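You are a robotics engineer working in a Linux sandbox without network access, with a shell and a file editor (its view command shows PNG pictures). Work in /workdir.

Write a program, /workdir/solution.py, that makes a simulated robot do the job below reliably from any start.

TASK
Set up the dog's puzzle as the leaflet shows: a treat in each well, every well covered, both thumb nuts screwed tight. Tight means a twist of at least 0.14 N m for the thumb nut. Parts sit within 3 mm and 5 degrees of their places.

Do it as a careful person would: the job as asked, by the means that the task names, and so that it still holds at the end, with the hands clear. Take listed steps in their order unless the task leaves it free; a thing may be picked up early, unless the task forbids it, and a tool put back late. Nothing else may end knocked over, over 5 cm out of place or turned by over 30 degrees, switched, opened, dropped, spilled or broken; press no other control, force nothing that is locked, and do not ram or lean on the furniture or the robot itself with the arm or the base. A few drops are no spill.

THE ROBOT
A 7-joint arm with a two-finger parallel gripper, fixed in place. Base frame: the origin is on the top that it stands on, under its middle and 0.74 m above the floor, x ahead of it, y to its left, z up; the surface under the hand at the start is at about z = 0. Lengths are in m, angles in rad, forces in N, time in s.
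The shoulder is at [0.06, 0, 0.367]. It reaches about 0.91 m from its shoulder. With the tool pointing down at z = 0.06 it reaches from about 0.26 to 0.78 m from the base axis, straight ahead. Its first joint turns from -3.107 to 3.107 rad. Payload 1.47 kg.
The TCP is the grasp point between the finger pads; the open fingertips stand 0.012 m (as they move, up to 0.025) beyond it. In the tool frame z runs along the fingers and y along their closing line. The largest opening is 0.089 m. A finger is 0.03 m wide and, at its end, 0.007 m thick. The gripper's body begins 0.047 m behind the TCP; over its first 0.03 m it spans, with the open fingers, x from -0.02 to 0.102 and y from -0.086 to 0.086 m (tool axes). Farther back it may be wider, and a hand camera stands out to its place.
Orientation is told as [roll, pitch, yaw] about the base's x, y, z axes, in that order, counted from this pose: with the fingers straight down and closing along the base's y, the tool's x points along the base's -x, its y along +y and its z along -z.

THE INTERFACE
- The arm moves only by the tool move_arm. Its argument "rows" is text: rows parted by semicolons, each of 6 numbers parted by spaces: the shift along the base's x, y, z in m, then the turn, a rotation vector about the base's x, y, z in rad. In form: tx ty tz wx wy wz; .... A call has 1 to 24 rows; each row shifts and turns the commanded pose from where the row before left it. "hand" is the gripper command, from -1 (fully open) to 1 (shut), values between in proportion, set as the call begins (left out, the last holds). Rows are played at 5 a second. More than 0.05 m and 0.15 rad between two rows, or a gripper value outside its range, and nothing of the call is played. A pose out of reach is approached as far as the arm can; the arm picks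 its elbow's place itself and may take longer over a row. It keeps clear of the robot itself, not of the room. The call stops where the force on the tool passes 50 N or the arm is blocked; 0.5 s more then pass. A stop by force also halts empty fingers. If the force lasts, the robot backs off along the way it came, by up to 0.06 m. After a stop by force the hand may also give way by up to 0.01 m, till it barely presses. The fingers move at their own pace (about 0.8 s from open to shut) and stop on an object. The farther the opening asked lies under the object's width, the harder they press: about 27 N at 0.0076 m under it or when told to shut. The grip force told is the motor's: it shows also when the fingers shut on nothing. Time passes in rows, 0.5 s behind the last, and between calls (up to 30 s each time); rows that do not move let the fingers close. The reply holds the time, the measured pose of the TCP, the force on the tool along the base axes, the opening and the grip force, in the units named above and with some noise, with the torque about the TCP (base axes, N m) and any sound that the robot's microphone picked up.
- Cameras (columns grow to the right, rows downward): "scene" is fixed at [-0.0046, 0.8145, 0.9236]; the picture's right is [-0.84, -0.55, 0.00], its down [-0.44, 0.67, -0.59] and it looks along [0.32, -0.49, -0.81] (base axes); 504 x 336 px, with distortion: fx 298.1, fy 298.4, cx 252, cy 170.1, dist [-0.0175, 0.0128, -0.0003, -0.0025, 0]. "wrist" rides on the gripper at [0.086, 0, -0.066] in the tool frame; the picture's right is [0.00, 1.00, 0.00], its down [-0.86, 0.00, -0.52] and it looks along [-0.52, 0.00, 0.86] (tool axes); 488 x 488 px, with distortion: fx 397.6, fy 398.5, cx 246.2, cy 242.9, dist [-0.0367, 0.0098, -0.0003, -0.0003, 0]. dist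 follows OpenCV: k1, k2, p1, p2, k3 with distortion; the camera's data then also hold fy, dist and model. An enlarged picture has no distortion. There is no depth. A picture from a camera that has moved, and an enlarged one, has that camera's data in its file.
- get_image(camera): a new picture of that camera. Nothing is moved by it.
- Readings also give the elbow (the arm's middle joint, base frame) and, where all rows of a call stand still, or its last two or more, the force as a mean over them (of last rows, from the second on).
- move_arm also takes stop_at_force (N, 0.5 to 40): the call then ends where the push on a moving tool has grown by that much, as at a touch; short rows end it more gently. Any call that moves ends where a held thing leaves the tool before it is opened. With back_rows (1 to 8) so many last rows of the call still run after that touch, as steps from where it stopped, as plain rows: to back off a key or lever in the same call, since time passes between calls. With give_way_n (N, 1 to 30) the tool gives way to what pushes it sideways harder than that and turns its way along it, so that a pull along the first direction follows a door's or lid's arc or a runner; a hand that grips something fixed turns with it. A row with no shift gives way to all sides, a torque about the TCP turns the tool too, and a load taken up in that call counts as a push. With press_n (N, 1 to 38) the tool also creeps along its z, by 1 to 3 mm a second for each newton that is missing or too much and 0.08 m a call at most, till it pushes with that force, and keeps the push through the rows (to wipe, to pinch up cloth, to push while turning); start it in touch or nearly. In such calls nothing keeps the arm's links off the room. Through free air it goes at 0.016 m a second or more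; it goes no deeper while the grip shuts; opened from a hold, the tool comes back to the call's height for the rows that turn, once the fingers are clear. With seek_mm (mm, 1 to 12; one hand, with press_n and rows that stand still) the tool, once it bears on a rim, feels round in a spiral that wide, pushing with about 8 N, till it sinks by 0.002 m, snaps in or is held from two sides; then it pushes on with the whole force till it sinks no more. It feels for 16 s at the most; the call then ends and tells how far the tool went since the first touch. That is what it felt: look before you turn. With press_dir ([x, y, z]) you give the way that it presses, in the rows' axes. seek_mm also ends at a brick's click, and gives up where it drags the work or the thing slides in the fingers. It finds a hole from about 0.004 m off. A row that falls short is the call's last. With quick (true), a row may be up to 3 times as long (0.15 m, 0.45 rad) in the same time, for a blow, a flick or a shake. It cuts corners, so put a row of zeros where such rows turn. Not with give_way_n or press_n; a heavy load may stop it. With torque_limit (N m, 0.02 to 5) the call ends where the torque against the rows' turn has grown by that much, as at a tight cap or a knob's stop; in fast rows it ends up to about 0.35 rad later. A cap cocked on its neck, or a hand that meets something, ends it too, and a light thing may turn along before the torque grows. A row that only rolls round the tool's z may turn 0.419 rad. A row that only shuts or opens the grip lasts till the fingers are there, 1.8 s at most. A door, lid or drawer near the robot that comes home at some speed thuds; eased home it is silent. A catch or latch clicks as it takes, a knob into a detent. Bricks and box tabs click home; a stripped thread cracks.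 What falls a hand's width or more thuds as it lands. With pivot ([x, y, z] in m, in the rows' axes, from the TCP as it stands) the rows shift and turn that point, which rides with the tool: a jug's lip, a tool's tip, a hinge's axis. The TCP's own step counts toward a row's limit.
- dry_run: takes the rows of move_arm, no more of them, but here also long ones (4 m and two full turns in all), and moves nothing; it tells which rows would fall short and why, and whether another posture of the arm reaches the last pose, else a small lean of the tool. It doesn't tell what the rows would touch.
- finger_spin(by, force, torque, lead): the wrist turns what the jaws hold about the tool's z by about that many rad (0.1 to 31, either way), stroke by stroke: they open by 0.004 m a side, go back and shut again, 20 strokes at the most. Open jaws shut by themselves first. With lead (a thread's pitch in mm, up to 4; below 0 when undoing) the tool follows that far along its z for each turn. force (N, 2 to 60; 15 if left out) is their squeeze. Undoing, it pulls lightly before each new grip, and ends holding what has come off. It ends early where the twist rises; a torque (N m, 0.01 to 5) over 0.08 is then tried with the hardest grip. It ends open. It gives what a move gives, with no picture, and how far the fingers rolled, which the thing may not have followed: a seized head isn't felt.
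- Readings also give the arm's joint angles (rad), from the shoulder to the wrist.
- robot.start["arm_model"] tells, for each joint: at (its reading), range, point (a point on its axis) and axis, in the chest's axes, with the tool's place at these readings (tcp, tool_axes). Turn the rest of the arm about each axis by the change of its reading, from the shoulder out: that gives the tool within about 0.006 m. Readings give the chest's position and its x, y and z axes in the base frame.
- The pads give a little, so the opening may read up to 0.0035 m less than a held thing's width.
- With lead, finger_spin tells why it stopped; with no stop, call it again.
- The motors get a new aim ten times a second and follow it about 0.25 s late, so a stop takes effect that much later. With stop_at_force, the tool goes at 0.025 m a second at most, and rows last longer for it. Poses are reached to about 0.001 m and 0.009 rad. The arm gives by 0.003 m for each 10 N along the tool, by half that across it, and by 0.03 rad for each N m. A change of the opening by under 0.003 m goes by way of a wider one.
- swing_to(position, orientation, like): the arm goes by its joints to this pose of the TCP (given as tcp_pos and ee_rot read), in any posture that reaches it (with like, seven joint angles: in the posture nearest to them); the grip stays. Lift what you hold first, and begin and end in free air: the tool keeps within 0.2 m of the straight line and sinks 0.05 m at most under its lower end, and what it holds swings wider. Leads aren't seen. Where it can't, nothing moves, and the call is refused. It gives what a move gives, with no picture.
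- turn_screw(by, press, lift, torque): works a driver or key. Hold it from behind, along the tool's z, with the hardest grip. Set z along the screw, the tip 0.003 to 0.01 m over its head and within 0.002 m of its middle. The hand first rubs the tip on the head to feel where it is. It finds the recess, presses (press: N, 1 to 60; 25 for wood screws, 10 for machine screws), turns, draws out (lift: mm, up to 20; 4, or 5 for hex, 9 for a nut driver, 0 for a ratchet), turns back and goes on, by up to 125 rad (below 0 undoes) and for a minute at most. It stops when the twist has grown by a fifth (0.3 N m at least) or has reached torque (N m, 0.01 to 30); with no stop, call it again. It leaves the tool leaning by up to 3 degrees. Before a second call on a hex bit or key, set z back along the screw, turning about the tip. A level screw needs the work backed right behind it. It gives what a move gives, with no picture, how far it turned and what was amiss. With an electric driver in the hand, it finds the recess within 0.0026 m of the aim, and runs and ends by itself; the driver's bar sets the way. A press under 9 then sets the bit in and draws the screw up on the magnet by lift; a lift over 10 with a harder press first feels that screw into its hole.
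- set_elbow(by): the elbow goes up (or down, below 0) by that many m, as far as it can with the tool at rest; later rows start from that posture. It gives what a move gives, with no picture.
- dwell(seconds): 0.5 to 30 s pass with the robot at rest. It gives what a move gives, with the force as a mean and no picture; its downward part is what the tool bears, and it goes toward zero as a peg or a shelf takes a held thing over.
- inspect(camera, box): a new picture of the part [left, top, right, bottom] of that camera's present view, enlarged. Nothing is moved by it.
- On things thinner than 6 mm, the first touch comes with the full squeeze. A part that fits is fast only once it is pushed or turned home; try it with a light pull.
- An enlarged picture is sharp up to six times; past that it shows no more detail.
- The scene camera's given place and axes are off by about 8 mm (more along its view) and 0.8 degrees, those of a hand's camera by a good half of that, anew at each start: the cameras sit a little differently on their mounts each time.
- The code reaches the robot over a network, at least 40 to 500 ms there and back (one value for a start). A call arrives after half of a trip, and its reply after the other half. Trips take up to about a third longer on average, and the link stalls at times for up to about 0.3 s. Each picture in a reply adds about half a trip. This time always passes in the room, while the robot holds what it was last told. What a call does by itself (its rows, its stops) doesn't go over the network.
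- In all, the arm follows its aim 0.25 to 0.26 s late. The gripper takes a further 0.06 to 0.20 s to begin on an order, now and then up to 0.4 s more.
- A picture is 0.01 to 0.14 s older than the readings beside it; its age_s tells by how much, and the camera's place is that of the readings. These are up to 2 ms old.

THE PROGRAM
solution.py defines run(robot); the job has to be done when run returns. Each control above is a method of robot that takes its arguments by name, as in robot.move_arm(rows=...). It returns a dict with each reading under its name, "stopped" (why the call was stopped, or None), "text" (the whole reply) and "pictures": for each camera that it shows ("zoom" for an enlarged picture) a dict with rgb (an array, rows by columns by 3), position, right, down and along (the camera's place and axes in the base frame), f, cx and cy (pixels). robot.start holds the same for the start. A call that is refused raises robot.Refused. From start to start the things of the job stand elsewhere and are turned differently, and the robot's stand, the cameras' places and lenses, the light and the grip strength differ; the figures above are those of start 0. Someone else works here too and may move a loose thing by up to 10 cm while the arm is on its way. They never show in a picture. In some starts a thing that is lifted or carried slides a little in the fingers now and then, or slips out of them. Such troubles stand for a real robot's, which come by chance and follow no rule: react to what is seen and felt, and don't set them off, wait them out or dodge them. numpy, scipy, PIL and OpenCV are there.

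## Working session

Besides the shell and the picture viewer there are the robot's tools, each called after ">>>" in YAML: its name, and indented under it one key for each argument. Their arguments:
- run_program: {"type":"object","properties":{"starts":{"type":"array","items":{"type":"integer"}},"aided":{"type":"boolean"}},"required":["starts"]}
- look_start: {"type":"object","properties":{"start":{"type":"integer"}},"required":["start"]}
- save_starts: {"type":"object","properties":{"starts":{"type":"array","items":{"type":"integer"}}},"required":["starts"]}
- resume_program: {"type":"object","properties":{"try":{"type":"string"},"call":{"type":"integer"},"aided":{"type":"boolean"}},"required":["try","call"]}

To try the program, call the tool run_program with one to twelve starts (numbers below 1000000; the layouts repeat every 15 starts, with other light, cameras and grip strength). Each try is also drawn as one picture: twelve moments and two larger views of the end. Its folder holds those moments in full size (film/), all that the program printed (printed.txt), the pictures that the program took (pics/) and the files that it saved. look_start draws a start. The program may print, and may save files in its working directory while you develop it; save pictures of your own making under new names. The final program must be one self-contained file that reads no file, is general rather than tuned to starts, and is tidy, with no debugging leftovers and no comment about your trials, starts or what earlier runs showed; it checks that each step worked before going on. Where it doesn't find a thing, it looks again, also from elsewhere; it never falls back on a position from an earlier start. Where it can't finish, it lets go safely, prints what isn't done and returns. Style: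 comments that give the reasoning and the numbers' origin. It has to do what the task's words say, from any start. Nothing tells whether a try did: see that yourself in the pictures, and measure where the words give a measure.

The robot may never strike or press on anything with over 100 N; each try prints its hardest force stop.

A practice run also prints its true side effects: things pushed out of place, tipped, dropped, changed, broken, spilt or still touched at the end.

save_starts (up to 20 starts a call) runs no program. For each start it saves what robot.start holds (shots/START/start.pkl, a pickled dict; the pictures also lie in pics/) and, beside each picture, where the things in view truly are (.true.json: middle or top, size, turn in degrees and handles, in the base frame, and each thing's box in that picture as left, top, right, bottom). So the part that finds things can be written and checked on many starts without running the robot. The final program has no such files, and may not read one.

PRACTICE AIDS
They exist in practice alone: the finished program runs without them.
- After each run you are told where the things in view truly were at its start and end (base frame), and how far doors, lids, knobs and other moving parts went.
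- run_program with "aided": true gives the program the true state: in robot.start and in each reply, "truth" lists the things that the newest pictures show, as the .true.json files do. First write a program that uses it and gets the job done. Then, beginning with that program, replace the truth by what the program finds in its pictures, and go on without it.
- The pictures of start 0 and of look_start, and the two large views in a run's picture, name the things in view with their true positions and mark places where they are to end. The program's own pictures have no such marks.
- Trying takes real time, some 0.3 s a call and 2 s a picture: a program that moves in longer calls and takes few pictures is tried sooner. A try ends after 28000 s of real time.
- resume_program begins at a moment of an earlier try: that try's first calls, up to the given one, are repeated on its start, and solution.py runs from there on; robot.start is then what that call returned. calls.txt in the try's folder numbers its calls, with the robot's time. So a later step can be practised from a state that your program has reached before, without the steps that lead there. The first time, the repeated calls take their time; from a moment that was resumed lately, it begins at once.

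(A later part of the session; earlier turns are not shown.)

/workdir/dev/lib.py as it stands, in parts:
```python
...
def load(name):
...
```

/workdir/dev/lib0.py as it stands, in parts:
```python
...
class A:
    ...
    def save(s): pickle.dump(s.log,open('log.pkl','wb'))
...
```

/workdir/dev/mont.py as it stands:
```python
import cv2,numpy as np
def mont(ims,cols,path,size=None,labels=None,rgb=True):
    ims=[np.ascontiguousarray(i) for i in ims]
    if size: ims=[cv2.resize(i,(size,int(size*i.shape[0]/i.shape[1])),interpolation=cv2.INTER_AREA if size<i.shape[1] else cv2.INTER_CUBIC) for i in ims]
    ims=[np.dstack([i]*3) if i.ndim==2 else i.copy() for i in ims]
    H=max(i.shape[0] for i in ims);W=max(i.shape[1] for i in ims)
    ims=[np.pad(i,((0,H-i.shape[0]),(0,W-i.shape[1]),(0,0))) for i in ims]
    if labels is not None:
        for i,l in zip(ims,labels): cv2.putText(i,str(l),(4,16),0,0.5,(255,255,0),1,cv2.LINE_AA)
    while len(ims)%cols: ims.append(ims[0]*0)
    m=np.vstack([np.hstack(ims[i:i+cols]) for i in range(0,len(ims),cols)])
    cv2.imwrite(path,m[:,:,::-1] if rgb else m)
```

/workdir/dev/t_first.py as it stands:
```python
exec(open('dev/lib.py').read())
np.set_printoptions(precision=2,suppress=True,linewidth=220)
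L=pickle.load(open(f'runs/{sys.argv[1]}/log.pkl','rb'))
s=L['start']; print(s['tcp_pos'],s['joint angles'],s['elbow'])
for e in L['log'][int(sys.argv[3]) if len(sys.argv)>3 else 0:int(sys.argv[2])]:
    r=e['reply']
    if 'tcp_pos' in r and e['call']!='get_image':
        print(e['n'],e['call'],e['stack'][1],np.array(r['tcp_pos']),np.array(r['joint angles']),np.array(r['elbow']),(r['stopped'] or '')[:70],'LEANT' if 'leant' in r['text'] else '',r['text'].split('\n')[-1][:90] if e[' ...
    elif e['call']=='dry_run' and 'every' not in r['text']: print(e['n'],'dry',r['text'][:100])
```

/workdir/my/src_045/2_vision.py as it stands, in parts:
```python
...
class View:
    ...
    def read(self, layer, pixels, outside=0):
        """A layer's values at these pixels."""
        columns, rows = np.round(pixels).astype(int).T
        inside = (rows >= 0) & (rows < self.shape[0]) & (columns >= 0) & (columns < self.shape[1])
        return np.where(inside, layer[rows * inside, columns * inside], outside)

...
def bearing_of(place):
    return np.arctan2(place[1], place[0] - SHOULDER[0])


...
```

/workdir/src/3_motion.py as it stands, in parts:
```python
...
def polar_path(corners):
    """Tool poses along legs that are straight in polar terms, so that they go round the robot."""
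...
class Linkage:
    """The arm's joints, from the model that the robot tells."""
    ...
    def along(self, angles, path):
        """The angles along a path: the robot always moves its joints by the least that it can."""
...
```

>>> run_program:
  starts: [312,102,202,110,12,28,33,21,25,104]
  aided: true

```text
start 312: the program ran to its end; ended at 89 s after 39 calls; force stops 0; side effects: none; picture: runs/048_start312/film.png
truly, at the start (base frame, m): puzzle board middle [0.443, -0.145, 0.025], turned 41.0 degrees; bone treat middle [0.294, 0.033, 0.012], turned 116.0 degrees; bone treat middle [0.368, 0.084, 0.008], turned 170.0 degrees; bone treat middle [0.176, -0.159, 0.008], turned 180.0 degrees; bone treat middle [0.291, -0.303, 0.008], turned 143.0 degrees; bone treat middle [0.179, 0.119, 0.008], turned -46.0 degrees; puzzle slider middle [0.496, -0.389, 0.014], turned 51.0 degrees; swing cover middle [0.572, -0.53, 0.015], turned -87.0 degrees; puzzle slider middle [0.605, -0.352, 0.014], turned 15.0 degrees; swing cover middle [0.755, -0.322, 0.015], turned 15.0 degrees; bone block middle [0.641, -0.189, 0.016], turned -165.0 degrees; thumb nut middle [0.419, 0.032, 0.008], turned -15.0 degrees; thumb nut middle [0.362, 0.162, 0.008], turned -52.0 degrees; dog puzzle leaflet middle [0.617, 0.056, 0.133], turned -45.0 degrees; treat tray middle [0.251, -0.032, 0.005], turned -45.0 degrees
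truly, at the end (base frame, m): puzzle board middle [0.443, -0.145, 0.025], turned 41.0 degrees; bone treat middle [0.294, 0.033, 0.012], turned 116.0 degrees; bone treat middle [0.368, 0.084, 0.008], turned 170.0 degrees; bone treat middle [0.176, -0.159, 0.008], turned 180.0 degrees; bone treat middle [0.291, -0.303, 0.008], turned 143.0 degrees; bone treat middle [0.179, 0.119, 0.008], turned -46.0 degrees; puzzle slider middle [0.496, -0.389, 0.014], turned 51.0 degrees; swing cover middle [0.572, -0.53, 0.015], turned -87.0 degrees; puzzle slider middle [0.605, -0.352, 0.014], turned 15.0 degrees; swing cover middle [0.755, -0.322, 0.015], turned 15.0 degrees; bone block middle [0.641, -0.189, 0.016], turned -165.0 degrees; thumb nut middle [0.419, 0.032, 0.008], turned -15.0 degrees; thumb nut middle [0.362, 0.162, 0.008], turned -52.0 degrees; treat tray middle [0.251, -0.032, 0.005], turned -45.0 degrees; dog puzzle leaflet middle [0.617, 0.056, 0.133], turned -45.0 degrees
The puzzle is set up.

start 102: the program ran to its end; ended at 86 s after 38 calls; force stops 0; side effects: none; picture: runs/048_start102/film.png
truly, at the start (base frame, m): puzzle board middle [0.443, -0.145, 0.025], turned 41.0 degrees; bone treat middle [0.294, 0.033, 0.012], turned 116.0 degrees; bone treat middle [0.368, 0.084, 0.008], turned 170.0 degrees; bone treat middle [0.176, -0.159, 0.008], turned 180.0 degrees; bone treat middle [0.291, -0.303, 0.008], turned 143.0 degrees; bone treat middle [0.179, 0.119, 0.008], turned -46.0 degrees; puzzle slider middle [0.496, -0.389, 0.014], turned 51.0 degrees; swing cover middle [0.572, -0.53, 0.015], turned -87.0 degrees; puzzle slider middle [0.605, -0.352, 0.014], turned 15.0 degrees; swing cover middle [0.755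, -0.322, 0.015], turned 15.0 degrees; bone block middle [0.641, -0.189, 0.016], turned -165.0 degrees; thumb nut middle [0.419, 0.032, 0.008], turned -15.0 degrees; thumb nut middle [0.362, 0.162, 0.008], turned -52.0 degrees; dog puzzle leaflet middle [0.617, 0.056, 0.133], turned -45.0 degrees; treat tray middle [0.251, -0.032, 0.005], turned -45.0 degrees
truly, at the end (base frame, m): puzzle board middle [0.443, -0.145, 0.025], turned 41.0 degrees; bone treat middle [0.294, 0.033, 0.012], turned 116.0 degrees; bone treat middle [0.176, -0.159, 0.008], turned 180.0 degrees; bone treat middle [0.291, -0.303, 0.008], turned 143.0 degrees; bone treat middle [0.179, 0.119, 0.008], turned -46.0 degrees; puzzle slider middle [0.496, -0.389, 0.014], turned 51.0 degrees; swing cover middle [0.572, -0.53, 0.015], turned -87.0 degrees; puzzle slider middle [0.605, -0.352, 0.014], turned 15.0 degrees; swing cover middle [0.755, -0.322, 0.015], turned 15.0 degrees; bone block middle [0.641, -0.189, 0.016], turned -165.0 degrees; thumb nut middle [0.419, 0.032, 0.008], turned -15.0 degrees; treat tray middle [0.251, -0.032, 0.005], turned -45.0 degrees; dog puzzle leaflet middle [0.617, 0.056, 0.133], turned -45.0 degrees
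The puzzle is set up.

start 202: the program ran to its end; ended at 78 s after 40 calls; force stops 0; side effects: none; picture: runs/048_start202/film.png
truly, at the start (base frame, m): puzzle board middle [0.453, -0.117, 0.025], turned -45.0 degrees; bone treat middle [0.207, 0.28, 0.008], turned 136.0 degrees; bone treat middle [0.265, 0.074, 0.012], turned -62.0 degrees; bone treat middle [0.501, 0.021, 0.008], turned 94.0 degrees; bone treat middle [0.311, -0.026, 0.008], turned 50.0 degrees; bone treat middle [0.587, -0.023, 0.008], turned -141.0 degrees; puzzle slider middle [0.32, -0.203, 0.014], turned -150.0 degrees; swing cover middle [0.571, -0.452, 0.015], turned -101.0 degrees; puzzle slider middle [0.382, -0.362, 0.014], turned 91.0 degrees; swing cover middle [0.708, -0.296, 0.015], turned -145.0 degrees; bone block middle [0.672, -0.106, 0.016], turned 0.0 degrees; thumb nut middle [0.171, 0.12, 0.008], turned -58.0 degrees; thumb nut middle [0.381, 0.237, 0.008], turned -66.0 degrees; dog puzzle leaflet middle [0.66, 0.155, 0.133], turned -46.0 degrees; treat tray middle [0.286, 0.074, 0.005], turned -45.0 degrees
truly, at the end (base frame, m): puzzle board middle [0.453, -0.117, 0.025], turned -45.0 degrees; bone treat middle [0.207, 0.28, 0.008], turned 136.0 degrees; bone treat middle [0.265, 0.074, 0.012], turned -62.0 degrees; bone treat middle [0.501, 0.021, 0.008], turned 94.0 degrees; bone treat middle [0.311, -0.026, 0.008], turned 50.0 degrees; bone treat middle [0.587, -0.023, 0.008], turned -141.0 degrees; puzzle slider middle [0.32, -0.203, 0.014], turned -150.0 degrees; swing cover middle [0.571, -0.452, 0.015], turned -101.0 degrees; puzzle slider middle [0.382, -0.362, 0.014], turned 91.0 degrees; swing cover middle [0.708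, -0.296, 0.015], turned -145.0 degrees; bone block middle [0.672, -0.106, 0.016], turned 0.0 degrees; thumb nut middle [0.171, 0.12, 0.008], turned -58.0 degrees; treat tray middle [0.286, 0.074, 0.005], turned -45.0 degrees; dog puzzle leaflet middle [0.66, 0.155, 0.133], turned -46.0 degrees
The puzzle is set up.

start 110: the program ran to its end; ended at 74 s after 40 calls; force stops 0; side effects: none; picture: runs/048_start110/film.png
truly, at the start (base frame, m): puzzle board middle [0.224, -0.267, 0.025], turned -167.0 degrees; bone treat middle [0.397, 0.136, 0.008], turned -110.0 degrees; bone treat middle [0.159, -0.059, 0.008], turned -33.0 degrees; bone treat middle [0.295, 0.092, 0.008], turned 9.0 degrees; bone treat middle [0.314, -0.001, 0.012], turned -95.0 degrees; bone treat middle [0.479, -0.131, 0.008], turned -11.0 degrees; puzzle slider middle [0.246, -0.504, 0.014], turned -60.0 degrees; swing cover middle [0.182, -0.774, 0.015], turned 140.0 degrees; puzzle slider middle [0.442, -0.229, 0.014], turned 26.0 degrees; swing cover middle [0.498, -0.631, 0.015], turned 30.0 degrees; bone block middle [0.385, -0.457, 0.016], turned -50.0 degrees; thumb nut middle [0.494, 0.05, 0.008], turned -98.0 degrees; thumb nut middle [0.489, 0.172, 0.008], turned 136.0 degrees; dog puzzle leaflet middle [0.624, -0.25, 0.133], turned -90.0 degrees; treat tray middle [0.305, -0.05, 0.005], turned -90.0 degrees
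truly, at the end (base frame, m): puzzle board middle [0.224, -0.267, 0.025], turned -167.0 degrees; bone treat middle [0.397, 0.136, 0.008], turned -110.0 degrees; bone treat middle [0.159, -0.059, 0.008], turned -33.0 degrees; bone treat middle [0.479, -0.131, 0.008], turned -11.0 degrees; puzzle slider middle [0.246, -0.504, 0.014], turned -60.0 degrees; swing cover middle [0.182, -0.774, 0.015], turned 140.0 degrees; puzzle slider middle [0.442, -0.229, 0.014], turned 26.0 degrees; swing cover middle [0.498, -0.631, 0.015], turned 30.0 degrees; bone block middle [0.385, -0.457, 0.016], turned -50.0 degrees; thumb nut middle [0.494, 0.05, 0.008], turned -98.0 degrees; thumb nut middle [0.489, 0.172, 0.008], turned 136.0 degrees; treat tray middle [0.305, -0.05, 0.005], turned -90.0 degrees; dog puzzle leaflet middle [0.624, -0.25, 0.133], turned -90.0 degrees
The puzzle is set up.

start 12: the program ran to its end; ended at 85 s after 39 calls; force stops 0; side effects: none; picture: runs/048_start12/film.png
truly, at the start (base frame, m): puzzle board middle [0.443, -0.145, 0.025], turned 41.0 degrees; bone treat middle [0.294, 0.033, 0.012], turned 116.0 degrees; bone treat middle [0.368, 0.084, 0.008], turned 170.0 degrees; bone treat middle [0.176, -0.159, 0.008], turned 180.0 degrees; bone treat middle [0.291, -0.303, 0.008], turned 143.0 degrees; bone treat middle [0.179, 0.119, 0.008], turned -46.0 degrees; puzzle slider middle [0.496, -0.389, 0.014], turned 51.0 degrees; swing cover middle [0.572, -0.53, 0.015], turned -87.0 degrees; puzzle slider middle [0.605, -0.352, 0.014], turned 15.0 degrees; swing cover middle [0.755, -0.322, 0.015], turned 15.0 degrees; bone block middle [0.641, -0.189, 0.016], turned -165.0 degrees; thumb nut middle [0.419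, 0.032, 0.008], turned -15.0 degrees; thumb nut middle [0.362, 0.162, 0.008], turned -52.0 degrees; dog puzzle leaflet middle [0.617, 0.056, 0.133], turned -45.0 degrees; treat tray middle [0.251, -0.032, 0.005], turned -45.0 degrees
truly, at the end (base frame, m): puzzle board middle [0.443, -0.145, 0.025], turned 41.0 degrees; bone treat middle [0.294, 0.033, 0.012], turned 116.0 degrees; bone treat middle [0.176, -0.159, 0.008], turned 180.0 degrees; bone treat middle [0.291, -0.303, 0.008], turned 143.0 degrees; bone treat middle [0.179, 0.119, 0.008], turned -46.0 degrees; puzzle slider middle [0.496, -0.389, 0.014], turned 51.0 degrees; swing cover middle [0.572, -0.53, 0.015], turned -87.0 degrees; puzzle slider middle [0.605, -0.352, 0.014], turned 15.0 degrees; swing cover middle [0.755, -0.322, 0.015], turned 15.0 degrees; bone block middle [0.641, -0.189, 0.016], turned -165.0 degrees; thumb nut middle [0.419, 0.032, 0.008], turned -15.0 degrees; treat tray middle [0.251, -0.032, 0.005], turned -45.0 degrees; dog puzzle leaflet middle [0.617, 0.056, 0.133], turned -45.0 degrees
The puzzle is set up.

start 28: the program ran to its end; ended at 90 s after 42 calls; force stops 0; side effects: none; picture: runs/048_start28/film.png
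truly, at the start (base frame, m): puzzle board middle [0.35, 0.25, 0.025], turned 0.0 degrees; bone treat middle [0.398, 0.079, 0.008], turned 42.0 degrees; bone treat middle [0.27, 0.04, 0.008], turned 172.0 degrees; bone treat middle [0.052, 0.308, 0.012], turned 43.0 degrees; bone treat middle [0.323, 0.375, 0.008], turned -141.0 degrees; bone treat middle [0.156, 0.391, 0.008], turned -131.0 degrees; puzzle slider middle [0.539, 0.074, 0.014], turned 148.0 degrees; swing cover middle [0.706, 0.206, 0.015], turned -46.0 degrees; puzzle slider middle [0.556, 0.221, 0.014], turned 21.0 degrees; swing cover middle [0.789, 0.381, 0.015], turned 23.0 degrees; bone block middle [0.591, 0.35, 0.016], turned 48.0 degrees; thumb nut middle [0.235, 0.387, 0.008], turned -44.0 degrees; thumb nut middle [0.034, 0.467, 0.008], turned 43.0 degrees
truly, at the end (base frame, m): puzzle board middle [0.35, 0.25, 0.025], turned 0.0 degrees; bone treat middle [0.398, 0.079, 0.008], turned 42.0 degrees; bone treat middle [0.27, 0.04, 0.008], turned 172.0 degrees; bone treat middle [0.323, 0.375, 0.008], turned -141.0 degrees; puzzle slider middle [0.539, 0.074, 0.014], turned 148.0 degrees; swing cover middle [0.706, 0.206, 0.015], turned -46.0 degrees; puzzle slider middle [0.556, 0.221, 0.014], turned 21.0 degrees; swing cover middle [0.789, 0.381, 0.015], turned 23.0 degrees; bone block middle [0.591, 0.35, 0.016], turned 48.0 degrees; thumb nut middle [0.235, 0.387, 0.008], turned -44.0 degrees; thumb nut middle [0.034, 0.467, 0.008], turned 43.0 degrees; dog puzzle leaflet middle [0.299, 0.55, 0.133], turned 4.0 degrees; treat tray middle [0.076, 0.281, 0.005], turned -13.0 degrees
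The puzzle is set up.

start 33: the program ran to its end; ended at 80 s after 40 calls; force stops 0; side effects: none; picture: runs/048_start33/film.png
truly, at the start (base frame, m): puzzle board middle [0.443, -0.147, 0.025], turned -46.0 degrees; bone treat middle [0.381, 0.237, 0.008], turned 162.0 degrees; bone treat middle [0.228, 0.047, 0.012], turned -50.0 degrees; bone treat middle [0.197, -0.139, 0.008], turned 139.0 degrees; bone treat middle [0.334, 0.055, 0.012], turned 23.0 degrees; bone treat middle [0.279, -0.191, 0.008], turned -173.0 degrees; puzzle slider middle [0.32, -0.313, 0.014], turned 86.0 degrees; swing cover middle [0.577, -0.409, 0.015], turned -115.0 degrees; puzzle slider middle [0.726, -0.17, 0.014], turned 17.0 degrees; swing cover middle [0.707, -0.298, 0.015], turned 155.0 degrees; bone block middle [0.492, 0.018, 0.016], turned -65.0 degrees; thumb nut middle [0.444, 0.114, 0.008], turned 124.0 degrees; thumb nut middle [0.193, 0.212, 0.008], turned -171.0 degrees; dog puzzle leaflet middle [0.618, 0.123, 0.133], turned -45.0 degrees; treat tray middle [0.251, 0.039, 0.005], turned -45.0 degrees
truly, at the end (base frame, m): puzzle board middle [0.443, -0.147, 0.025], turned -46.0 degrees; bone treat middle [0.381, 0.237, 0.008], turned 162.0 degrees; bone treat middle [0.197, -0.139, 0.008], turned 139.0 degrees; bone treat middle [0.334, 0.055, 0.012], turned 23.0 degrees; bone treat middle [0.279, -0.191, 0.008], turned -173.0 degrees; puzzle slider middle [0.32, -0.313, 0.014], turned 86.0 degrees; swing cover middle [0.577, -0.409, 0.015], turned -115.0 degrees; puzzle slider middle [0.726, -0.17, 0.014], turned 17.0 degrees; swing cover middle [0.707, -0.298, 0.015], turned 155.0 degrees; bone block middle [0.492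, 0.018, 0.016], turned -65.0 degrees; thumb nut middle [0.444, 0.114, 0.008], turned 124.0 degrees; treat tray middle [0.251, 0.039, 0.005], turned -45.0 degrees; dog puzzle leaflet middle [0.618, 0.123, 0.133], turned -45.0 degrees
The puzzle is set up.

start 21: the program ran to its end; ended at 75 s after 39 calls; force stops 0; side effects: none; picture: runs/048_start21/film.png
truly, at the start (base frame, m): puzzle board middle [0.539, -0.247, 0.025], turned -54.0 degrees; bone treat middle [0.364, 0.078, 0.012], turned -178.0 degrees; bone treat middle [0.493, 0.15, 0.008], turned 156.0 degrees; bone treat middle [0.214, 0.21, 0.008], turned 151.0 degrees; bone treat middle [0.418, 0.34, 0.008], turned 130.0 degrees; bone treat middle [0.443, 0.201, 0.008], turned -2.0 degrees; puzzle slider middle [0.751, -0.332, 0.014], turned 30.0 degrees; swing cover middle [0.647, -0.489, 0.015], turned -17.0 degrees; puzzle slider middle [0.516, 0.059, 0.014], turned 93.0 degrees; swing cover middle [0.63, -0.009, 0.015], turned -66.0 degrees; bone block middle [0.443, -0.003, 0.016], turned 38.0 degrees; thumb nut middle [0.2, -0.118, 0.008], turned 1.0 degrees; thumb nut middle [0.294, -0.168, 0.008], turned 62.0 degrees; dog puzzle leaflet middle [0.652, 0.217, 0.133], turned -46.0 degrees; treat tray middle [0.336, 0.1, 0.005], turned -47.0 degrees
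truly, at the end (base frame, m): puzzle board middle [0.539, -0.247, 0.025], turned -54.0 degrees; bone treat middle [0.493, 0.15, 0.008], turned 156.0 degrees; bone treat middle [0.443, 0.201, 0.008], turned -2.0 degrees; puzzle slider middle [0.751, -0.332, 0.014], turned 30.0 degrees; swing cover middle [0.647, -0.489, 0.015], turned -17.0 degrees; puzzle slider middle [0.516, 0.059, 0.014], turned 93.0 degrees; swing cover middle [0.63, -0.009, 0.015], turned -66.0 degrees; bone block middle [0.443, -0.003, 0.016], turned 38.0 degrees; thumb nut middle [0.2, -0.118, 0.008], turned 1.0 degrees; thumb nut middle [0.294, -0.168, 0.008], turned 62.0 degrees
The puzzle is set up.

start 25: the program ran to its end; ended at 83 s after 44 calls; force stops 0; side effects: none; picture: runs/048_start25/film.png
truly, at the start (base frame, m): puzzle board middle [0.328, 0.301, 0.025], turned -7.0 degrees; bone treat middle [0.188, 0.123, 0.008], turned -164.0 degrees; bone treat middle [0.268, 0.439, 0.008], turned 22.0 degrees; bone treat middle [0.195, 0.485, 0.008], turned -83.0 degrees; bone treat middle [-0.006, 0.294, 0.012], turned 71.0 degrees; bone treat middle [0.016, 0.377, 0.012], turned -124.0 degrees; puzzle slider middle [0.524, 0.121, 0.014], turned 84.0 degrees; swing cover middle [0.722, 0.18, 0.015], turned 48.0 degrees; puzzle slider middle [0.388, 0.106, 0.014], turned 39.0 degrees; swing cover middle [0.709, 0.394, 0.015], turned 18.0 degrees; bone block middle [0.585, 0.367, 0.016], turned -55.0 degrees; thumb nut middle [-0.02, 0.516, 0.008], turned 61.0 degrees; thumb nut middle [0.065, 0.477, 0.008], turned 43.0 degrees
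truly, at the end (base frame, m): puzzle board middle [0.328, 0.301, 0.025], turned -7.0 degrees; bone treat middle [0.188, 0.123, 0.008], turned -164.0 degrees; bone treat middle [0.268, 0.439, 0.008], turned 22.0 degrees; bone treat middle [0.195, 0.485, 0.008], turned -83.0 degrees; bone treat middle [-0.006, 0.294, 0.012], turned 71.0 degrees; bone treat middle [0.016, 0.377, 0.012], turned -124.0 degrees; puzzle slider middle [0.524, 0.121, 0.014], turned 84.0 degrees; swing cover middle [0.722, 0.18, 0.015], turned 48.0 degrees; puzzle slider middle [0.388, 0.106, 0.014], turned 39.0 degrees; swing cover middle [0.709, 0.394, 0.015], turned 18.0 degrees; bone block middle [0.585, 0.367, 0.016], turned -55.0 degrees; thumb nut middle [0.065, 0.477, 0.008], turned 43.0 degrees; treat tray middle [0.05, 0.305, 0.005], turned 0.0 degrees; dog puzzle leaflet middle [0.25, 0.624, 0.133], turned 0.0 degrees
The puzzle is set up.

start 104: the program ran to its end; ended at 73 s after 39 calls; force stops 0; side effects: none; picture: runs/048_start104/film.png
truly, at the start (base frame, m): puzzle board middle [0.297, -0.308, 0.025], turned -90.0 degrees; bone treat middle [0.448, -0.279, 0.008], turned 137.0 degrees; bone treat middle [0.276, -0.015, 0.012], turned -72.0 degrees; bone treat middle [0.457, -0.118, 0.008], turned -56.0 degrees; bone treat middle [0.372, -0.087, 0.012], turned -154.0 degrees; bone treat middle [0.35, 0.081, 0.008], turned -36.0 degrees; puzzle slider middle [0.298, -0.689, 0.014], turned -149.0 degrees; swing cover middle [0.079, -0.586, 0.015], turned 18.0 degrees; puzzle slider middle [0.228, -0.529, 0.014], turned 6.0 degrees; swing cover middle [0.466, -0.563, 0.015], turned 46.0 degrees; bone block middle [0.446, -0.404,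 0.016], turned 11.0 degrees; thumb nut middle [0.281, 0.129, 0.008], turned -93.0 degrees; thumb nut middle [0.468, 0.108, 0.008], turned 168.0 degrees
truly, at the end (base frame, m): puzzle board middle [0.297, -0.308, 0.025], turned -90.0 degrees; bone treat middle [0.448, -0.279, 0.008], turned 137.0 degrees; bone treat middle [0.276, -0.015, 0.012], turned -72.0 degrees; bone treat middle [0.35, 0.081, 0.008], turned -36.0 degrees; puzzle slider middle [0.298, -0.689, 0.014], turned -149.0 degrees; swing cover middle [0.079, -0.586, 0.015], turned 18.0 degrees; puzzle slider middle [0.228, -0.529, 0.014], turned 6.0 degrees; swing cover middle [0.466, -0.563, 0.015], turned 46.0 degrees; bone block middle [0.446, -0.404, 0.016], turned 11.0 degrees; thumb nut middle [0.281, 0.129, 0.008], turned -93.0 degrees; treat tray middle [0.287, -0.062, 0.005], turned -83.0 degrees; dog puzzle leaflet middle [0.615, -0.224, 0.133], turned -92.0 degrees
The puzzle is set up.
```

```bash
cd /workdir && python3 dev/t_leant.py 048; for n in 312 202 110 104; do python3 dev/t_first.py 048_start$n 26 | cut -c1-135; done
```

```text
048_start110 [-1.41  0.6   1.69] mirrored share 0.17
  4 swing wall 0.28 from [-2.65  0.23  2.73  2.4  -0.11  0.95  0.09] 
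048_start12 [ 1.5   1.04 -1.91] mirrored share 0.12
  4 swing wall 0.26 from [ 2.24  0.32 -2.29  2.4   0.29  0.98 -0.24] 
048_start21 [-1.52  0.67  1.75] mirrored share 0.18
  4 swing wall 0.40 from [-2.64  0.23  2.67  2.4  -0.13  0.95  0.1 ] 
048_start28 [ 1.42  1.07 -2.  ] mirrored share 0.05
  4 swing wall 0.67 from [ 2.26  0.32 -2.3   2.4   0.28  0.98 -0.22] 
048_start312 [ 1.43  1.06 -1.99] mirrored share 0.12
  4 swing wall 0.26 from [ 2.34  0.29 -2.37  2.4   0.24  0.97 -0.2 ] 
10 runs 5 swings
[0.4614, -0.0387, 0.3332] [1.431, 1.065, -1.99, 2.175, 0.927, 1.588, 2.281] [0.1425, 0.237, 0.5268]
1 move_arm get_ready [ 0.45 -0.01  0.28] [ 1.71  0.73 -1.92  2.35  0.75  1.21  0.55] [0.08 0.19 0.59]   
2 move_arm get_ready [ 0.45 -0.    0.28] [ 1.92  0.52 -2.01  2.38  0.53  1.07 -0.42] [0.06 0.14 0.63]   
3 set_elbow get_ready [ 0.45 -0.    0.28] [ 2.34  0.29 -2.37  2.4   0.24  0.97 -0.2 ] [0.05 0.06 0.66]   chest axes: [[1.0, 0.0, 0.0], 
4 swing_to get_ready [0.45 0.   0.28] [ 0.02 -0.2  -0.02  2.4  -0.01  0.95  0.01] [ 0.05 -0.    0.66]   
5 move_arm get_ready [0.45 0.   0.31] [ 0.02 -0.46 -0.02  2.63 -0.01  0.67  0.01] [-0.02 -0.    0.65]   
7 move_arm go [0.09 0.4  0.46] [ 1.03 -0.76  0.36  2.48  0.44  0.83 -0.34] [-0.04 -0.13  0.61]   
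10 move_arm go [0.35 0.27 0.46] [ 0.53 -0.72  0.17  2.5   0.21  0.78 -0.16] [-0.08 -0.07  0.62]   
13 move_arm go [ 0.46 -0.    0.46] [ 0.03 -0.71 -0.02  2.5  -0.02  0.77  0.01] [-0.09 -0.01  0.63]   
16 move_arm go [ 0.35 -0.27  0.46] [-0.48 -0.72 -0.21  2.49 -0.26  0.79  0.19] [-0.08  0.06  0.62]   
19 move_arm go [ 0.09 -0.4   0.46] [-0.93 -0.79 -0.44  2.48 -0.53  0.86  0.4 ] [-0.06  0.13  0.61]   
22 move_arm go [ 0.41 -0.14  0.37] [-0.19 -0.78 -0.18  2.76 -0.24  0.61  0.17] [-0.11  0.02  0.61]   
25 move_arm go [ 0.44 -0.15  0.23] [-0.74 -0.01  0.5   2.34 -0.35  0.95  2.13] [ 0.11 -0.01  0.66]   
[0.4597, -0.0545, 0.2865] [-1.67, -0.913, 1.265, 2.276, 0.883, 1.354, 2.309] [0.1325, 0.2166, 0.559]
1 move_arm get_ready [ 0.45 -0.02  0.28] [-1.28 -0.53  1.14  2.38  0.55  1.07  0.56] [0.07 0.14 0.63]   
2 move_arm get_ready [0.45 0.   0.28] [-1.04 -0.38  0.98  2.39  0.37  1.   -0.3 ] [0.06 0.09 0.65]   
3 set_elbow get_ready [0.45 0.   0.28] [-0.29 -0.22  0.28  2.4   0.07  0.95 -0.05] [0.05 0.01 0.66]   chest axes: [[1.0, 0.0, 0.0], [0.
4 move_arm get_ready [0.45 0.   0.31] [-0.24 -0.47  0.24  2.62  0.18  0.68 -0.13] [-0.02  0.03  0.65]   
6 move_arm go [0.09 0.4  0.46] [ 0.81 -0.83  0.51  2.46  0.62  0.92 -0.47] [-0.09 -0.11  0.6 ]   
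8 set_elbow travel [0.09 0.4  0.46] [ 1.37 -0.71  0.1   2.49  0.11  0.78 -0.08] [ 0.02 -0.15  0.62]   chest axes: [[1.0, 0.0, 0.0], [0.
10 move_arm go [0.35 0.27 0.46] [ 0.87 -0.72 -0.09  2.51 -0.11  0.77  0.09] [-0.04 -0.12  0.62]   
13 move_arm go [ 0.46 -0.    0.46] [ 0.36 -0.73 -0.28  2.48 -0.33  0.81  0.25] [-0.08 -0.07  0.62]   
16 move_arm go [ 0.35 -0.27  0.46] [-0.12 -0.8  -0.47  2.46 -0.56  0.89  0.43] [-0.12 -0.    0.6 ]   
19 move_arm go [ 0.09 -0.4   0.46] [-0.62 -0.92 -0.61  2.44 -0.79  1.03  0.6 ] [-0.12  0.09  0.58]   
21 set_elbow travel [ 0.09 -0.4   0.46] [-0.86 -0.81 -0.47  2.46 -0.58  0.9   0.44] [-0.08  0.12  0.6 ]   chest axes: [[1.0, 0.0, 0.0],
23 move_arm go [ 0.41 -0.11  0.37] [-0.1  -0.79 -0.2   2.76 -0.27  0.62  0.21] [-0.11  0.01  0.61]   
26 move_arm go [ 0.45 -0.13  0.24] [-0.62 -0.    0.42  2.32 -0.35  0.95  2.13] [ 0.11 -0.01  0.66]   
[0.5171, 0.0324, 0.3057] [-1.41, 0.604, 1.691, 2.082, -0.644, 1.22, -2.581] [0.1362, -0.1509, 0.611]
1 move_arm get_ready [0.45 0.03 0.28] [-2.03  0.38  2.16  2.39 -0.38  1.01 -0.98] [ 0.06 -0.09  0.65]   
2 move_arm get_ready [0.45 0.03 0.28] [-2.25  0.3   2.36  2.4  -0.25  0.97  0.2 ] [ 0.06 -0.06  0.66]   
3 set_elbow get_ready [0.45 0.03 0.28] [-2.65  0.23  2.73  2.4  -0.11  0.95  0.09] [ 0.05 -0.03  0.66]   chest axes: [[1.0, 0.0, 0.0], 
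4 swing_to get_ready [0.45 0.03 0.28] [ 0.06 -0.21  0.01  2.4   0.01  0.94 -0.  ] [0.05 0.   0.66]   
5 move_arm get_ready [0.45 0.03 0.31] [ 0.06 -0.46  0.02  2.62  0.01  0.68 -0.01] [-0.02 -0.    0.65]   
7 move_arm go [0.09 0.4  0.46] [ 1.02 -0.76  0.37  2.48  0.44  0.84 -0.34] [-0.04 -0.13  0.61]   
10 move_arm go [0.35 0.27 0.46] [ 0.52 -0.72  0.18  2.49  0.21  0.79 -0.16] [-0.08 -0.07  0.62]   
13 move_arm go [0.46 0.   0.46] [ 0.02 -0.7  -0.02  2.5  -0.02  0.77  0.01] [-0.09 -0.01  0.62]   
16 move_arm go [ 0.35 -0.27  0.46] [-0.48 -0.72 -0.21  2.49 -0.25  0.79  0.19] [-0.08  0.07  0.62]   
19 move_arm go [ 0.09 -0.4   0.46] [-0.93 -0.78 -0.43  2.47 -0.52  0.87  0.4 ] [-0.06  0.13  0.61]   
22 move_arm go [ 0.21 -0.23  0.37] [-0.67 -1.32 -0.27  2.93 -0.44  1.    0.34] [-0.16  0.15  0.49]   
25 move_arm go [ 0.21 -0.28  0.23] [-1.16 -0.32  0.27  2.64 -0.26  0.93  2.09] [0.05 0.04 0.66]   
[0.0582, -0.413, 0.2706] [-1.644, -0.117, 0.068, 2.34, 0.01, 0.918, 1.559] [0.062, -0.0177, 0.6622]
1 move_arm get_ready [ 0.4  -0.2   0.28] [-0.98 -0.23  0.44  2.4   0.11  0.95  0.44] [0.06 0.03 0.67]   
2 move_arm get_ready [ 0.45 -0.    0.28] [-0.64 -0.26  0.62  2.4   0.18  0.96 -0.14] [0.05 0.04 0.66]   
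3 set_elbow get_ready [ 0.45 -0.    0.28] [-0.64 -0.26  0.62  2.4   0.18  0.96 -0.14] [0.05 0.04 0.66]   chest axes: [[1.0, 0.0, 0.0], 
4 move_arm get_ready [ 0.45 -0.    0.31] [-0.52 -0.52  0.51  2.62  0.39  0.72 -0.3 ] [-0.02  0.07  0.64]   
6 move_arm go [0.09 0.4  0.46] [ 0.55 -0.96  0.64  2.44  0.85  1.07 -0.65] [-0.14 -0.08  0.57]   
8 set_elbow travel [0.09 0.4  0.46] [ 1.06 -0.75  0.34  2.48  0.41  0.83 -0.32] [-0.03 -0.14  0.62]   chest axes: [[1.0, 0.0, 0.0], [0.
10 move_arm go [0.35 0.27 0.46] [ 0.56 -0.71  0.15  2.5   0.18  0.78 -0.15] [-0.07 -0.07  0.62]   
13 move_arm go [ 0.46 -0.    0.46] [ 0.05 -0.71 -0.04  2.5  -0.04  0.77  0.04] [-0.09 -0.01  0.63]   
16 move_arm go [ 0.35 -0.27  0.46] [-0.45 -0.73 -0.24  2.49 -0.27  0.79  0.2 ] [-0.09  0.06  0.62]   
19 move_arm go [ 0.09 -0.4   0.46] [-0.93 -0.78 -0.43  2.47 -0.51  0.87  0.39] [-0.06  0.13  0.61]   
22 move_arm go [ 0.27 -0.27  0.37] [-0.61 -0.95 -0.28  2.82 -0.4   0.72  0.29] [-0.12  0.11  0.58]   
25 move_arm go [ 0.29 -0.31  0.23] [-1.09 -0.08  0.29  2.42 -0.33  0.93  2.13] [ 0.08 -0.01  0.67]   
```

```bash
cd /workdir && ls runs/048_start110 runs/048_start110/film; python3 - <<'EOF'
import pickle
L=pickle.load(open('/workdir/runs/046_start312/log.pkl','rb'))
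for e in L['log']:
    if e['n'] in (11,15): print(e['reply']['text'][:300],'\n')
L=pickle.load(open('/workdir/runs/048_start104/log.pkl','rb'))
for e in L['log']:
    if e['n'] in (3,8): print(e['reply']['text'][:300],'\n')
EOF
```

```text
runs/048_start110:
calls.txt
film
film.png
log.pkl
pics
printed.txt
solution.py

runs/048_start110/film:
00_0s.png
01_6s.png
02_15s.png
03_22s.png
04_29s.png
05_37s.png
06_43s.png
07_50s.png
08_57s.png
09_62s.png
10_74s.png
11_74s.png
time: 25.2
tcp_pos: [0.3457, -0.2657, 0.4994]
ee_rot: [0.002, 0.581, 2.389]
wrist_force: [-0.7, 0.0, 0.5]
torque: [0.01, -0.02, -0.01]
finger_gap: 0.0889
grasp_force: 0.0
joint angles: [1.703, 0.845, -2.69, 2.37, 0.569, 1.03, -0.443]
elbow: [0.0589, 0.192, 0.5974]
out of reach, approached as far as  

time: 31.1
tcp_pos: [0.4501, -0.0001, 0.5001]
ee_rot: [0.002, 0.583, 3.14]
wrist_force: [0.8, 0.1, 0.6]
torque: [-0.02, 0.03, -0.03]
finger_gap: 0.0889
grasp_force: 0.0
joint angles: [1.831, 1.168, -2.492, 2.307, 1.037, 1.443, -0.791]
elbow: [0.0234, 0.2532, 0.5219]
out of reach, approached as far a 

time: 9.8
tcp_pos: [0.4499, -0.0002, 0.2806]
ee_rot: [0.0, -0.002, 3.14]
wrist_force: [0.0, 0.0, 0.6]
torque: [0.04, 0.0, 0.01]
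finger_gap: 0.0887
grasp_force: 0.0
joint angles: [-0.642, -0.257, 0.616, 2.4, 0.18, 0.962, -0.143]
elbow: [0.0518, 0.0439, 0.6624]
out of reach, approached as far as the a 

time: 18.8
tcp_pos: [0.0885, 0.3985, 0.4599]
ee_rot: [0.003, 0.579, -1.633]
wrist_force: [0.6, 0.0, -0.1]
torque: [0.01, 0.0, 0.01]
finger_gap: 0.0887
grasp_force: 0.0
joint angles: [1.058, -0.754, 0.34, 2.482, 0.408, 0.831, -0.321]
elbow: [-0.0327, -0.1352, 0.6152]
out of reach, approached as far a 
```

View /workdir/runs/048_start110/film.png

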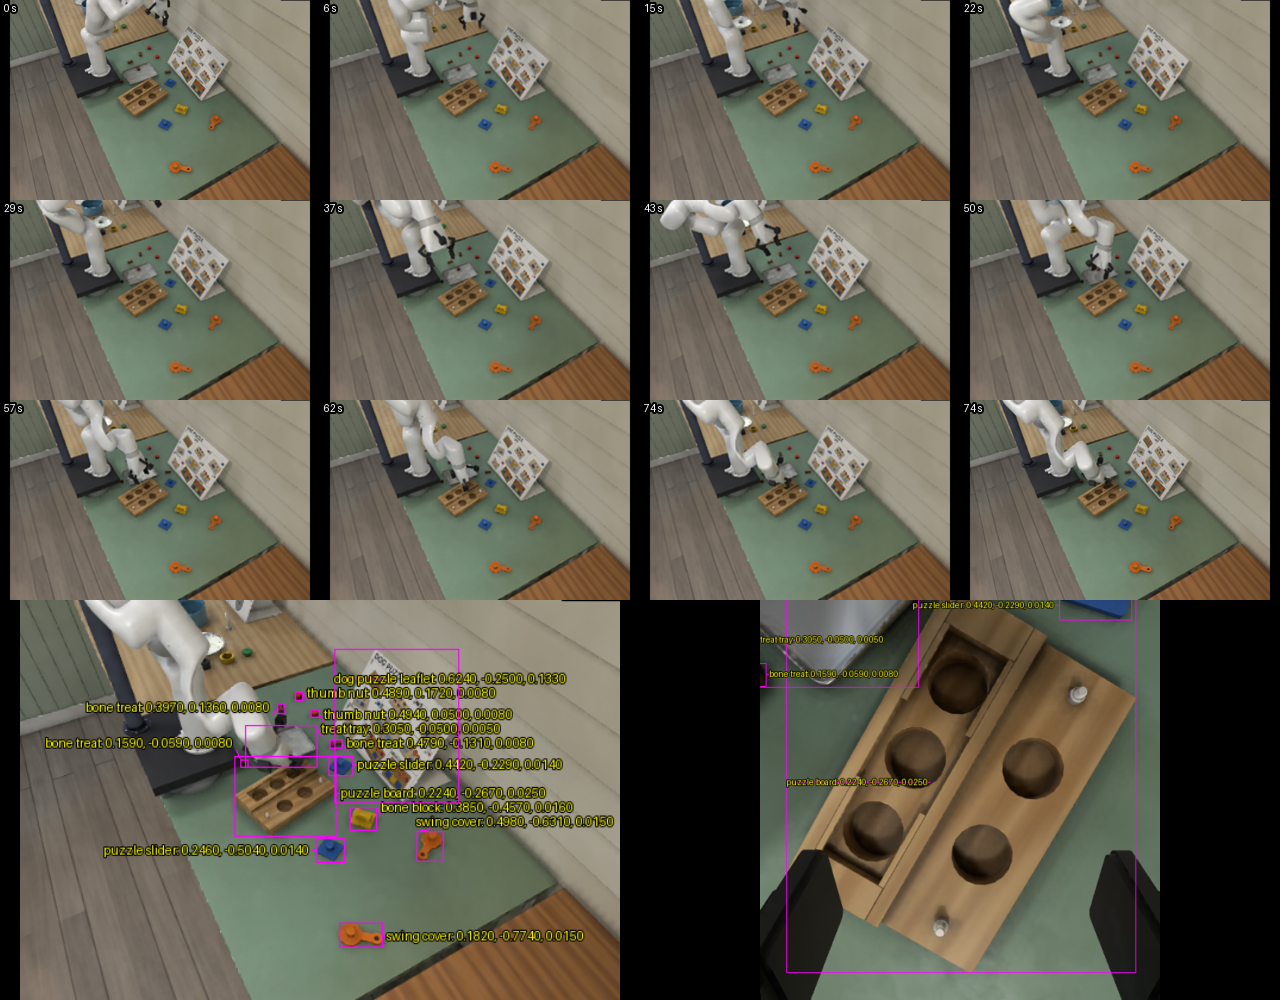

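```bash
cd /workdir && python3 - <<'EOF'
from PIL import Image
a=[Image.open(f'runs/048_start110/film/{n}.png') for n in ('06_43s','03_22s')]
print(a[0].size)
w,h=a[0].size
im=Image.new('RGB',(w*2,h))
for i,x in enumerate(a): im.paste(x,(i*w,0))
im=im.resize((1400,int(1400*h/(2*w))));im.save('my/show.png')
import pickle
L=pickle.load(open('/workdir/runs/046_start312/log.pkl','rb'))
for e in L['log']:
    if e['n'] in (11,): print(e['reply']['text'][250:700],'\n')
EOF
```

```text
(640, 400)
0.192, 0.5974]
out of reach, approached as far as the arm can: row 1
chest position: [-0.0, -0.0, 0.367]
chest axes: [[1.0, 0.0, 0.0], [0.0, 1.0, 0.0], [0.0, 0.0, 1.0]] 
```

View /workdir/my/show.png

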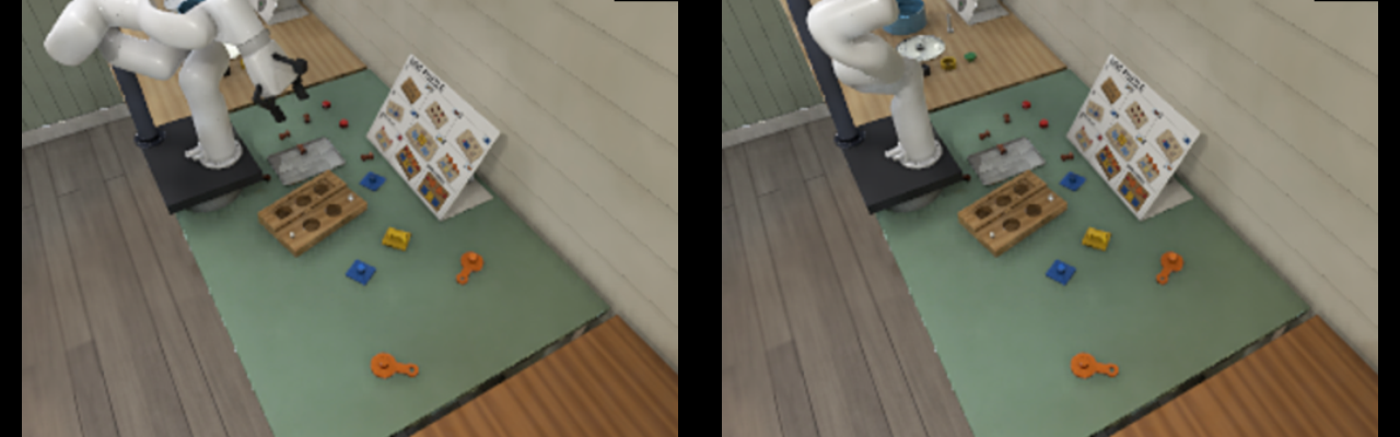

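```bash
cd /workdir && python3 - <<'EOF'
exec(open('dev/lib.py').read())
ims=[]
for n in (110,312,202,28,25,104):
    L=pickle.load(open(f'runs/048_start{n}/log.pkl','rb'))
    p=L['start']['pictures']['scene']
    R=np.array([p['right'],p['down'],p['along']])
    def pr(P):
        q=(np.array(P)-p['position'])@R.T
        return np.c_[q[:,0]/q[:,2]*p['f']+p['cx'],q[:,1]/q[:,2]*p['f']+p['cy']]
    im=np.ascontiguousarray(p['rgb']).copy()
    for z in np.arange(0.1,0.9,0.1):
        u=pr([(-0.12,0.17,z)])[0]; cv2.circle(im,tuple(np.round(u).astype(int)),2,(255,0,0),-1)
    ims.append(im)
cv2.imwrite('my/show.png',np.vstack([np.hstack(ims[:3]),np.hstack(ims[3:])])[...,::-1])
EOF
```

```text
(no output)
```

View /workdir/my/show.png

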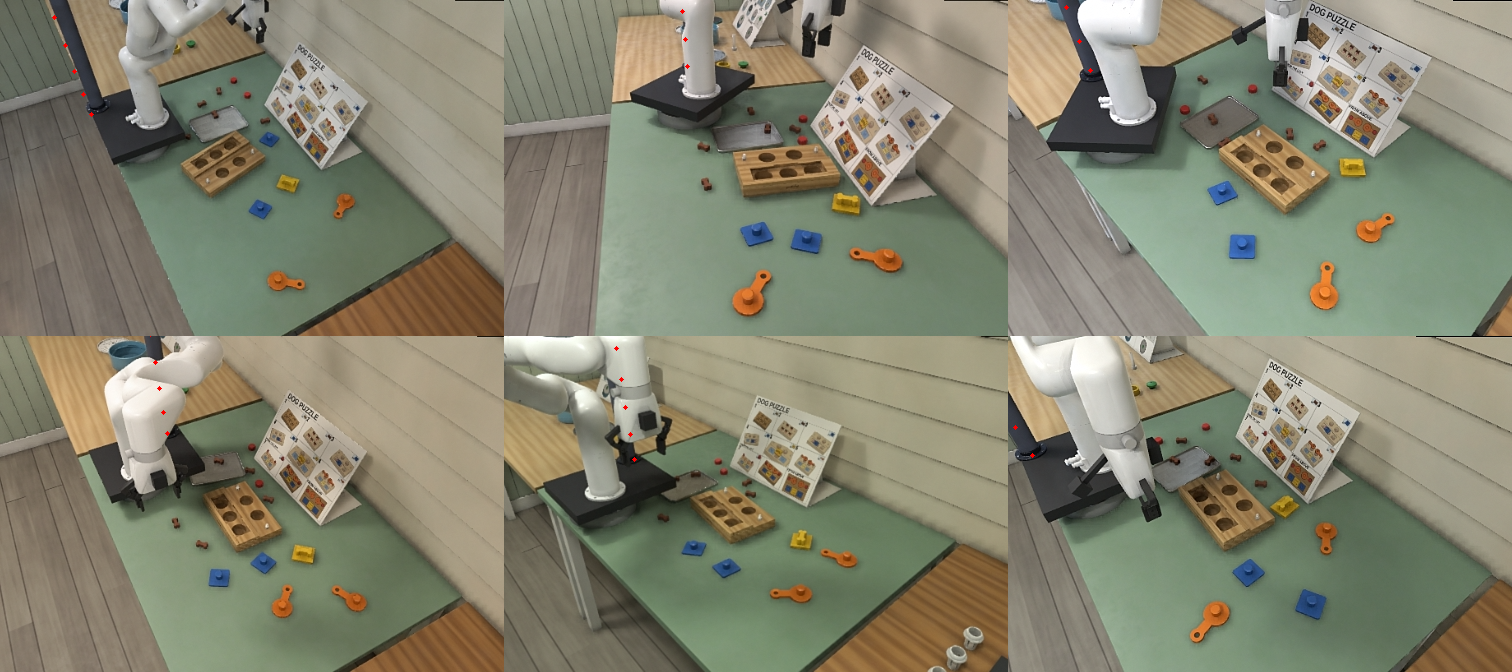

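```bash
cd /workdir && python3 - <<'EOF'
exec(open('dev/lib.py').read())
np.set_printoptions(precision=2,suppress=True,linewidth=200)
L=pickle.load(open('runs/034_start202/log.pkl','rb'))
K=Linkage(L['start'])
a=np.array([e for e in L['log'] if e['n']==5][0]['reply']['joint angles'])
for b in (-1.5,-0.75,0,0.75):
    path=polar_path([np.array([b,0.39,0.5,0,0.58,0]),np.array([b+0.75,0.39,0.5,0,0.58,0])])
    a=list(K.along(a,path))[-1]; print(b+0.75,a)
# all old runs: sweeps from right to left
import os
for d in sorted(glob.glob('runs/040*')):
    L=pickle.load(open(d+'/log.pkl','rb'))
    J=[]; last=None
    for e in L['log'][:24]:
        if 'joint angles' in e['reply'] and e['call']!='get_image': last=e['reply']
        if e['call']=='get_image' and 'survey' in e['stack']: J.append((bearing_of(last['tcp_pos']),last['joint angles'][0]))
    print(d[-3:],np.array(J)[:,0],np.array(J)[:,1])
EOF
for n in 312 102 202 110 12 28 33 21 25 104; do python3 - <<EOF
import pickle,numpy as np
L=pickle.load(open('/workdir/runs/048_start$n/log.pkl','rb'))
print($n,[(x[1],round(float(x[3]),2) if x[1]=='leaflet' else x[-1]['share'] if isinstance(x[-1],dict) else '') for x in L['notes'] if x[1] in('leaflet','leaflet fit','calibration','unwound','setback')])
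EOF
done
```

```text
-0.75 [-1.09 -0.76  0.23  2.39  0.28  0.93 -0.22]
0.0 [-0.62 -0.82  0.41  2.37  0.52  1.01 -0.4 ]
0.75 [-0.16 -0.93  0.55  2.35  0.74  1.14 -0.58]
1.5 [ 0.32 -1.08  0.63  2.32  0.94  1.33 -0.73]
300 [ 1.5   0.75  0.   -0.75 -1.5 ] [ 1.07  0.59  0.12 -0.34 -0.8 ]
301 [-1.5  -0.75  0.    0.75  1.5 ] [-0.92 -0.46  0.01  0.47  0.94]
302 [-1.5  -0.75 -0.    0.75  1.5 ] [-0.93 -0.47 -0.01  0.46  0.92]
303 [-1.5  -0.75 -0.    0.75  1.5 ] [-0.92 -0.46  0.    0.46  0.93]
304 [-1.5  -0.75  0.    0.75  1.5 ] [-1.54 -1.37 -1.32 -1.16  1.16]
305 [-1.5  -0.75 -0.    0.75  1.5 ] [-0.91 -0.45  0.01  0.48  0.94]
306 [ 1.5   0.75 -0.   -0.75 -1.5 ] [ 1.38  0.91  0.45 -0.01 -0.91]
307 [ 1.5   0.75  0.   -0.75 -1.5 ] [ 1.11  0.64  0.18 -0.28 -0.75]
308 [-1.5  -0.75  0.    0.75  1.5 ] [-1.56 -1.35 -1.3  -1.15  1.17]
309 [-1.5  -0.75  0.    0.75  1.5 ] [-0.36 -0.44  0.02  0.49  0.95]
310 [-1.5  -0.75  0.    0.75  1.5 ] [-0.65 -0.4   0.06  0.52  1.  ]
311 [ 1.5   0.75 -0.01 -0.75 -1.51] [ 0.86  0.41 -0.05 -0.51 -0.9 ]
312 [('leaflet', 1.49), ('calibration', 0.98), ('leaflet fit', 0.65)]
102 [('leaflet', 1.69), ('calibration', 0.98), ('leaflet fit', 0.63)]
202 [('leaflet', 1.45), ('calibration', 0.97), ('leaflet fit', 0.76)]
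110 [('leaflet', 1.56), ('calibration', 0.96), ('leaflet fit', 0.71)]
12 [('leaflet', 1.96), ('calibration', 0.98), ('leaflet fit', 0.68)]
28 [('leaflet', 1.91), ('calibration', 0.98), ('leaflet fit', 0.82)]
33 [('leaflet', 1.86), ('calibration', 0.98), ('leaflet fit', 0.69)]
21 [('leaflet', 1.96), ('calibration', 0.98), ('leaflet fit', 0.81)]
25 [('leaflet', 1.85), ('calibration', 0.97), ('leaflet fit', 0.96)]
104 [('leaflet', 2.08), ('calibration', 0.98), ('leaflet fit', 0.73)]
```

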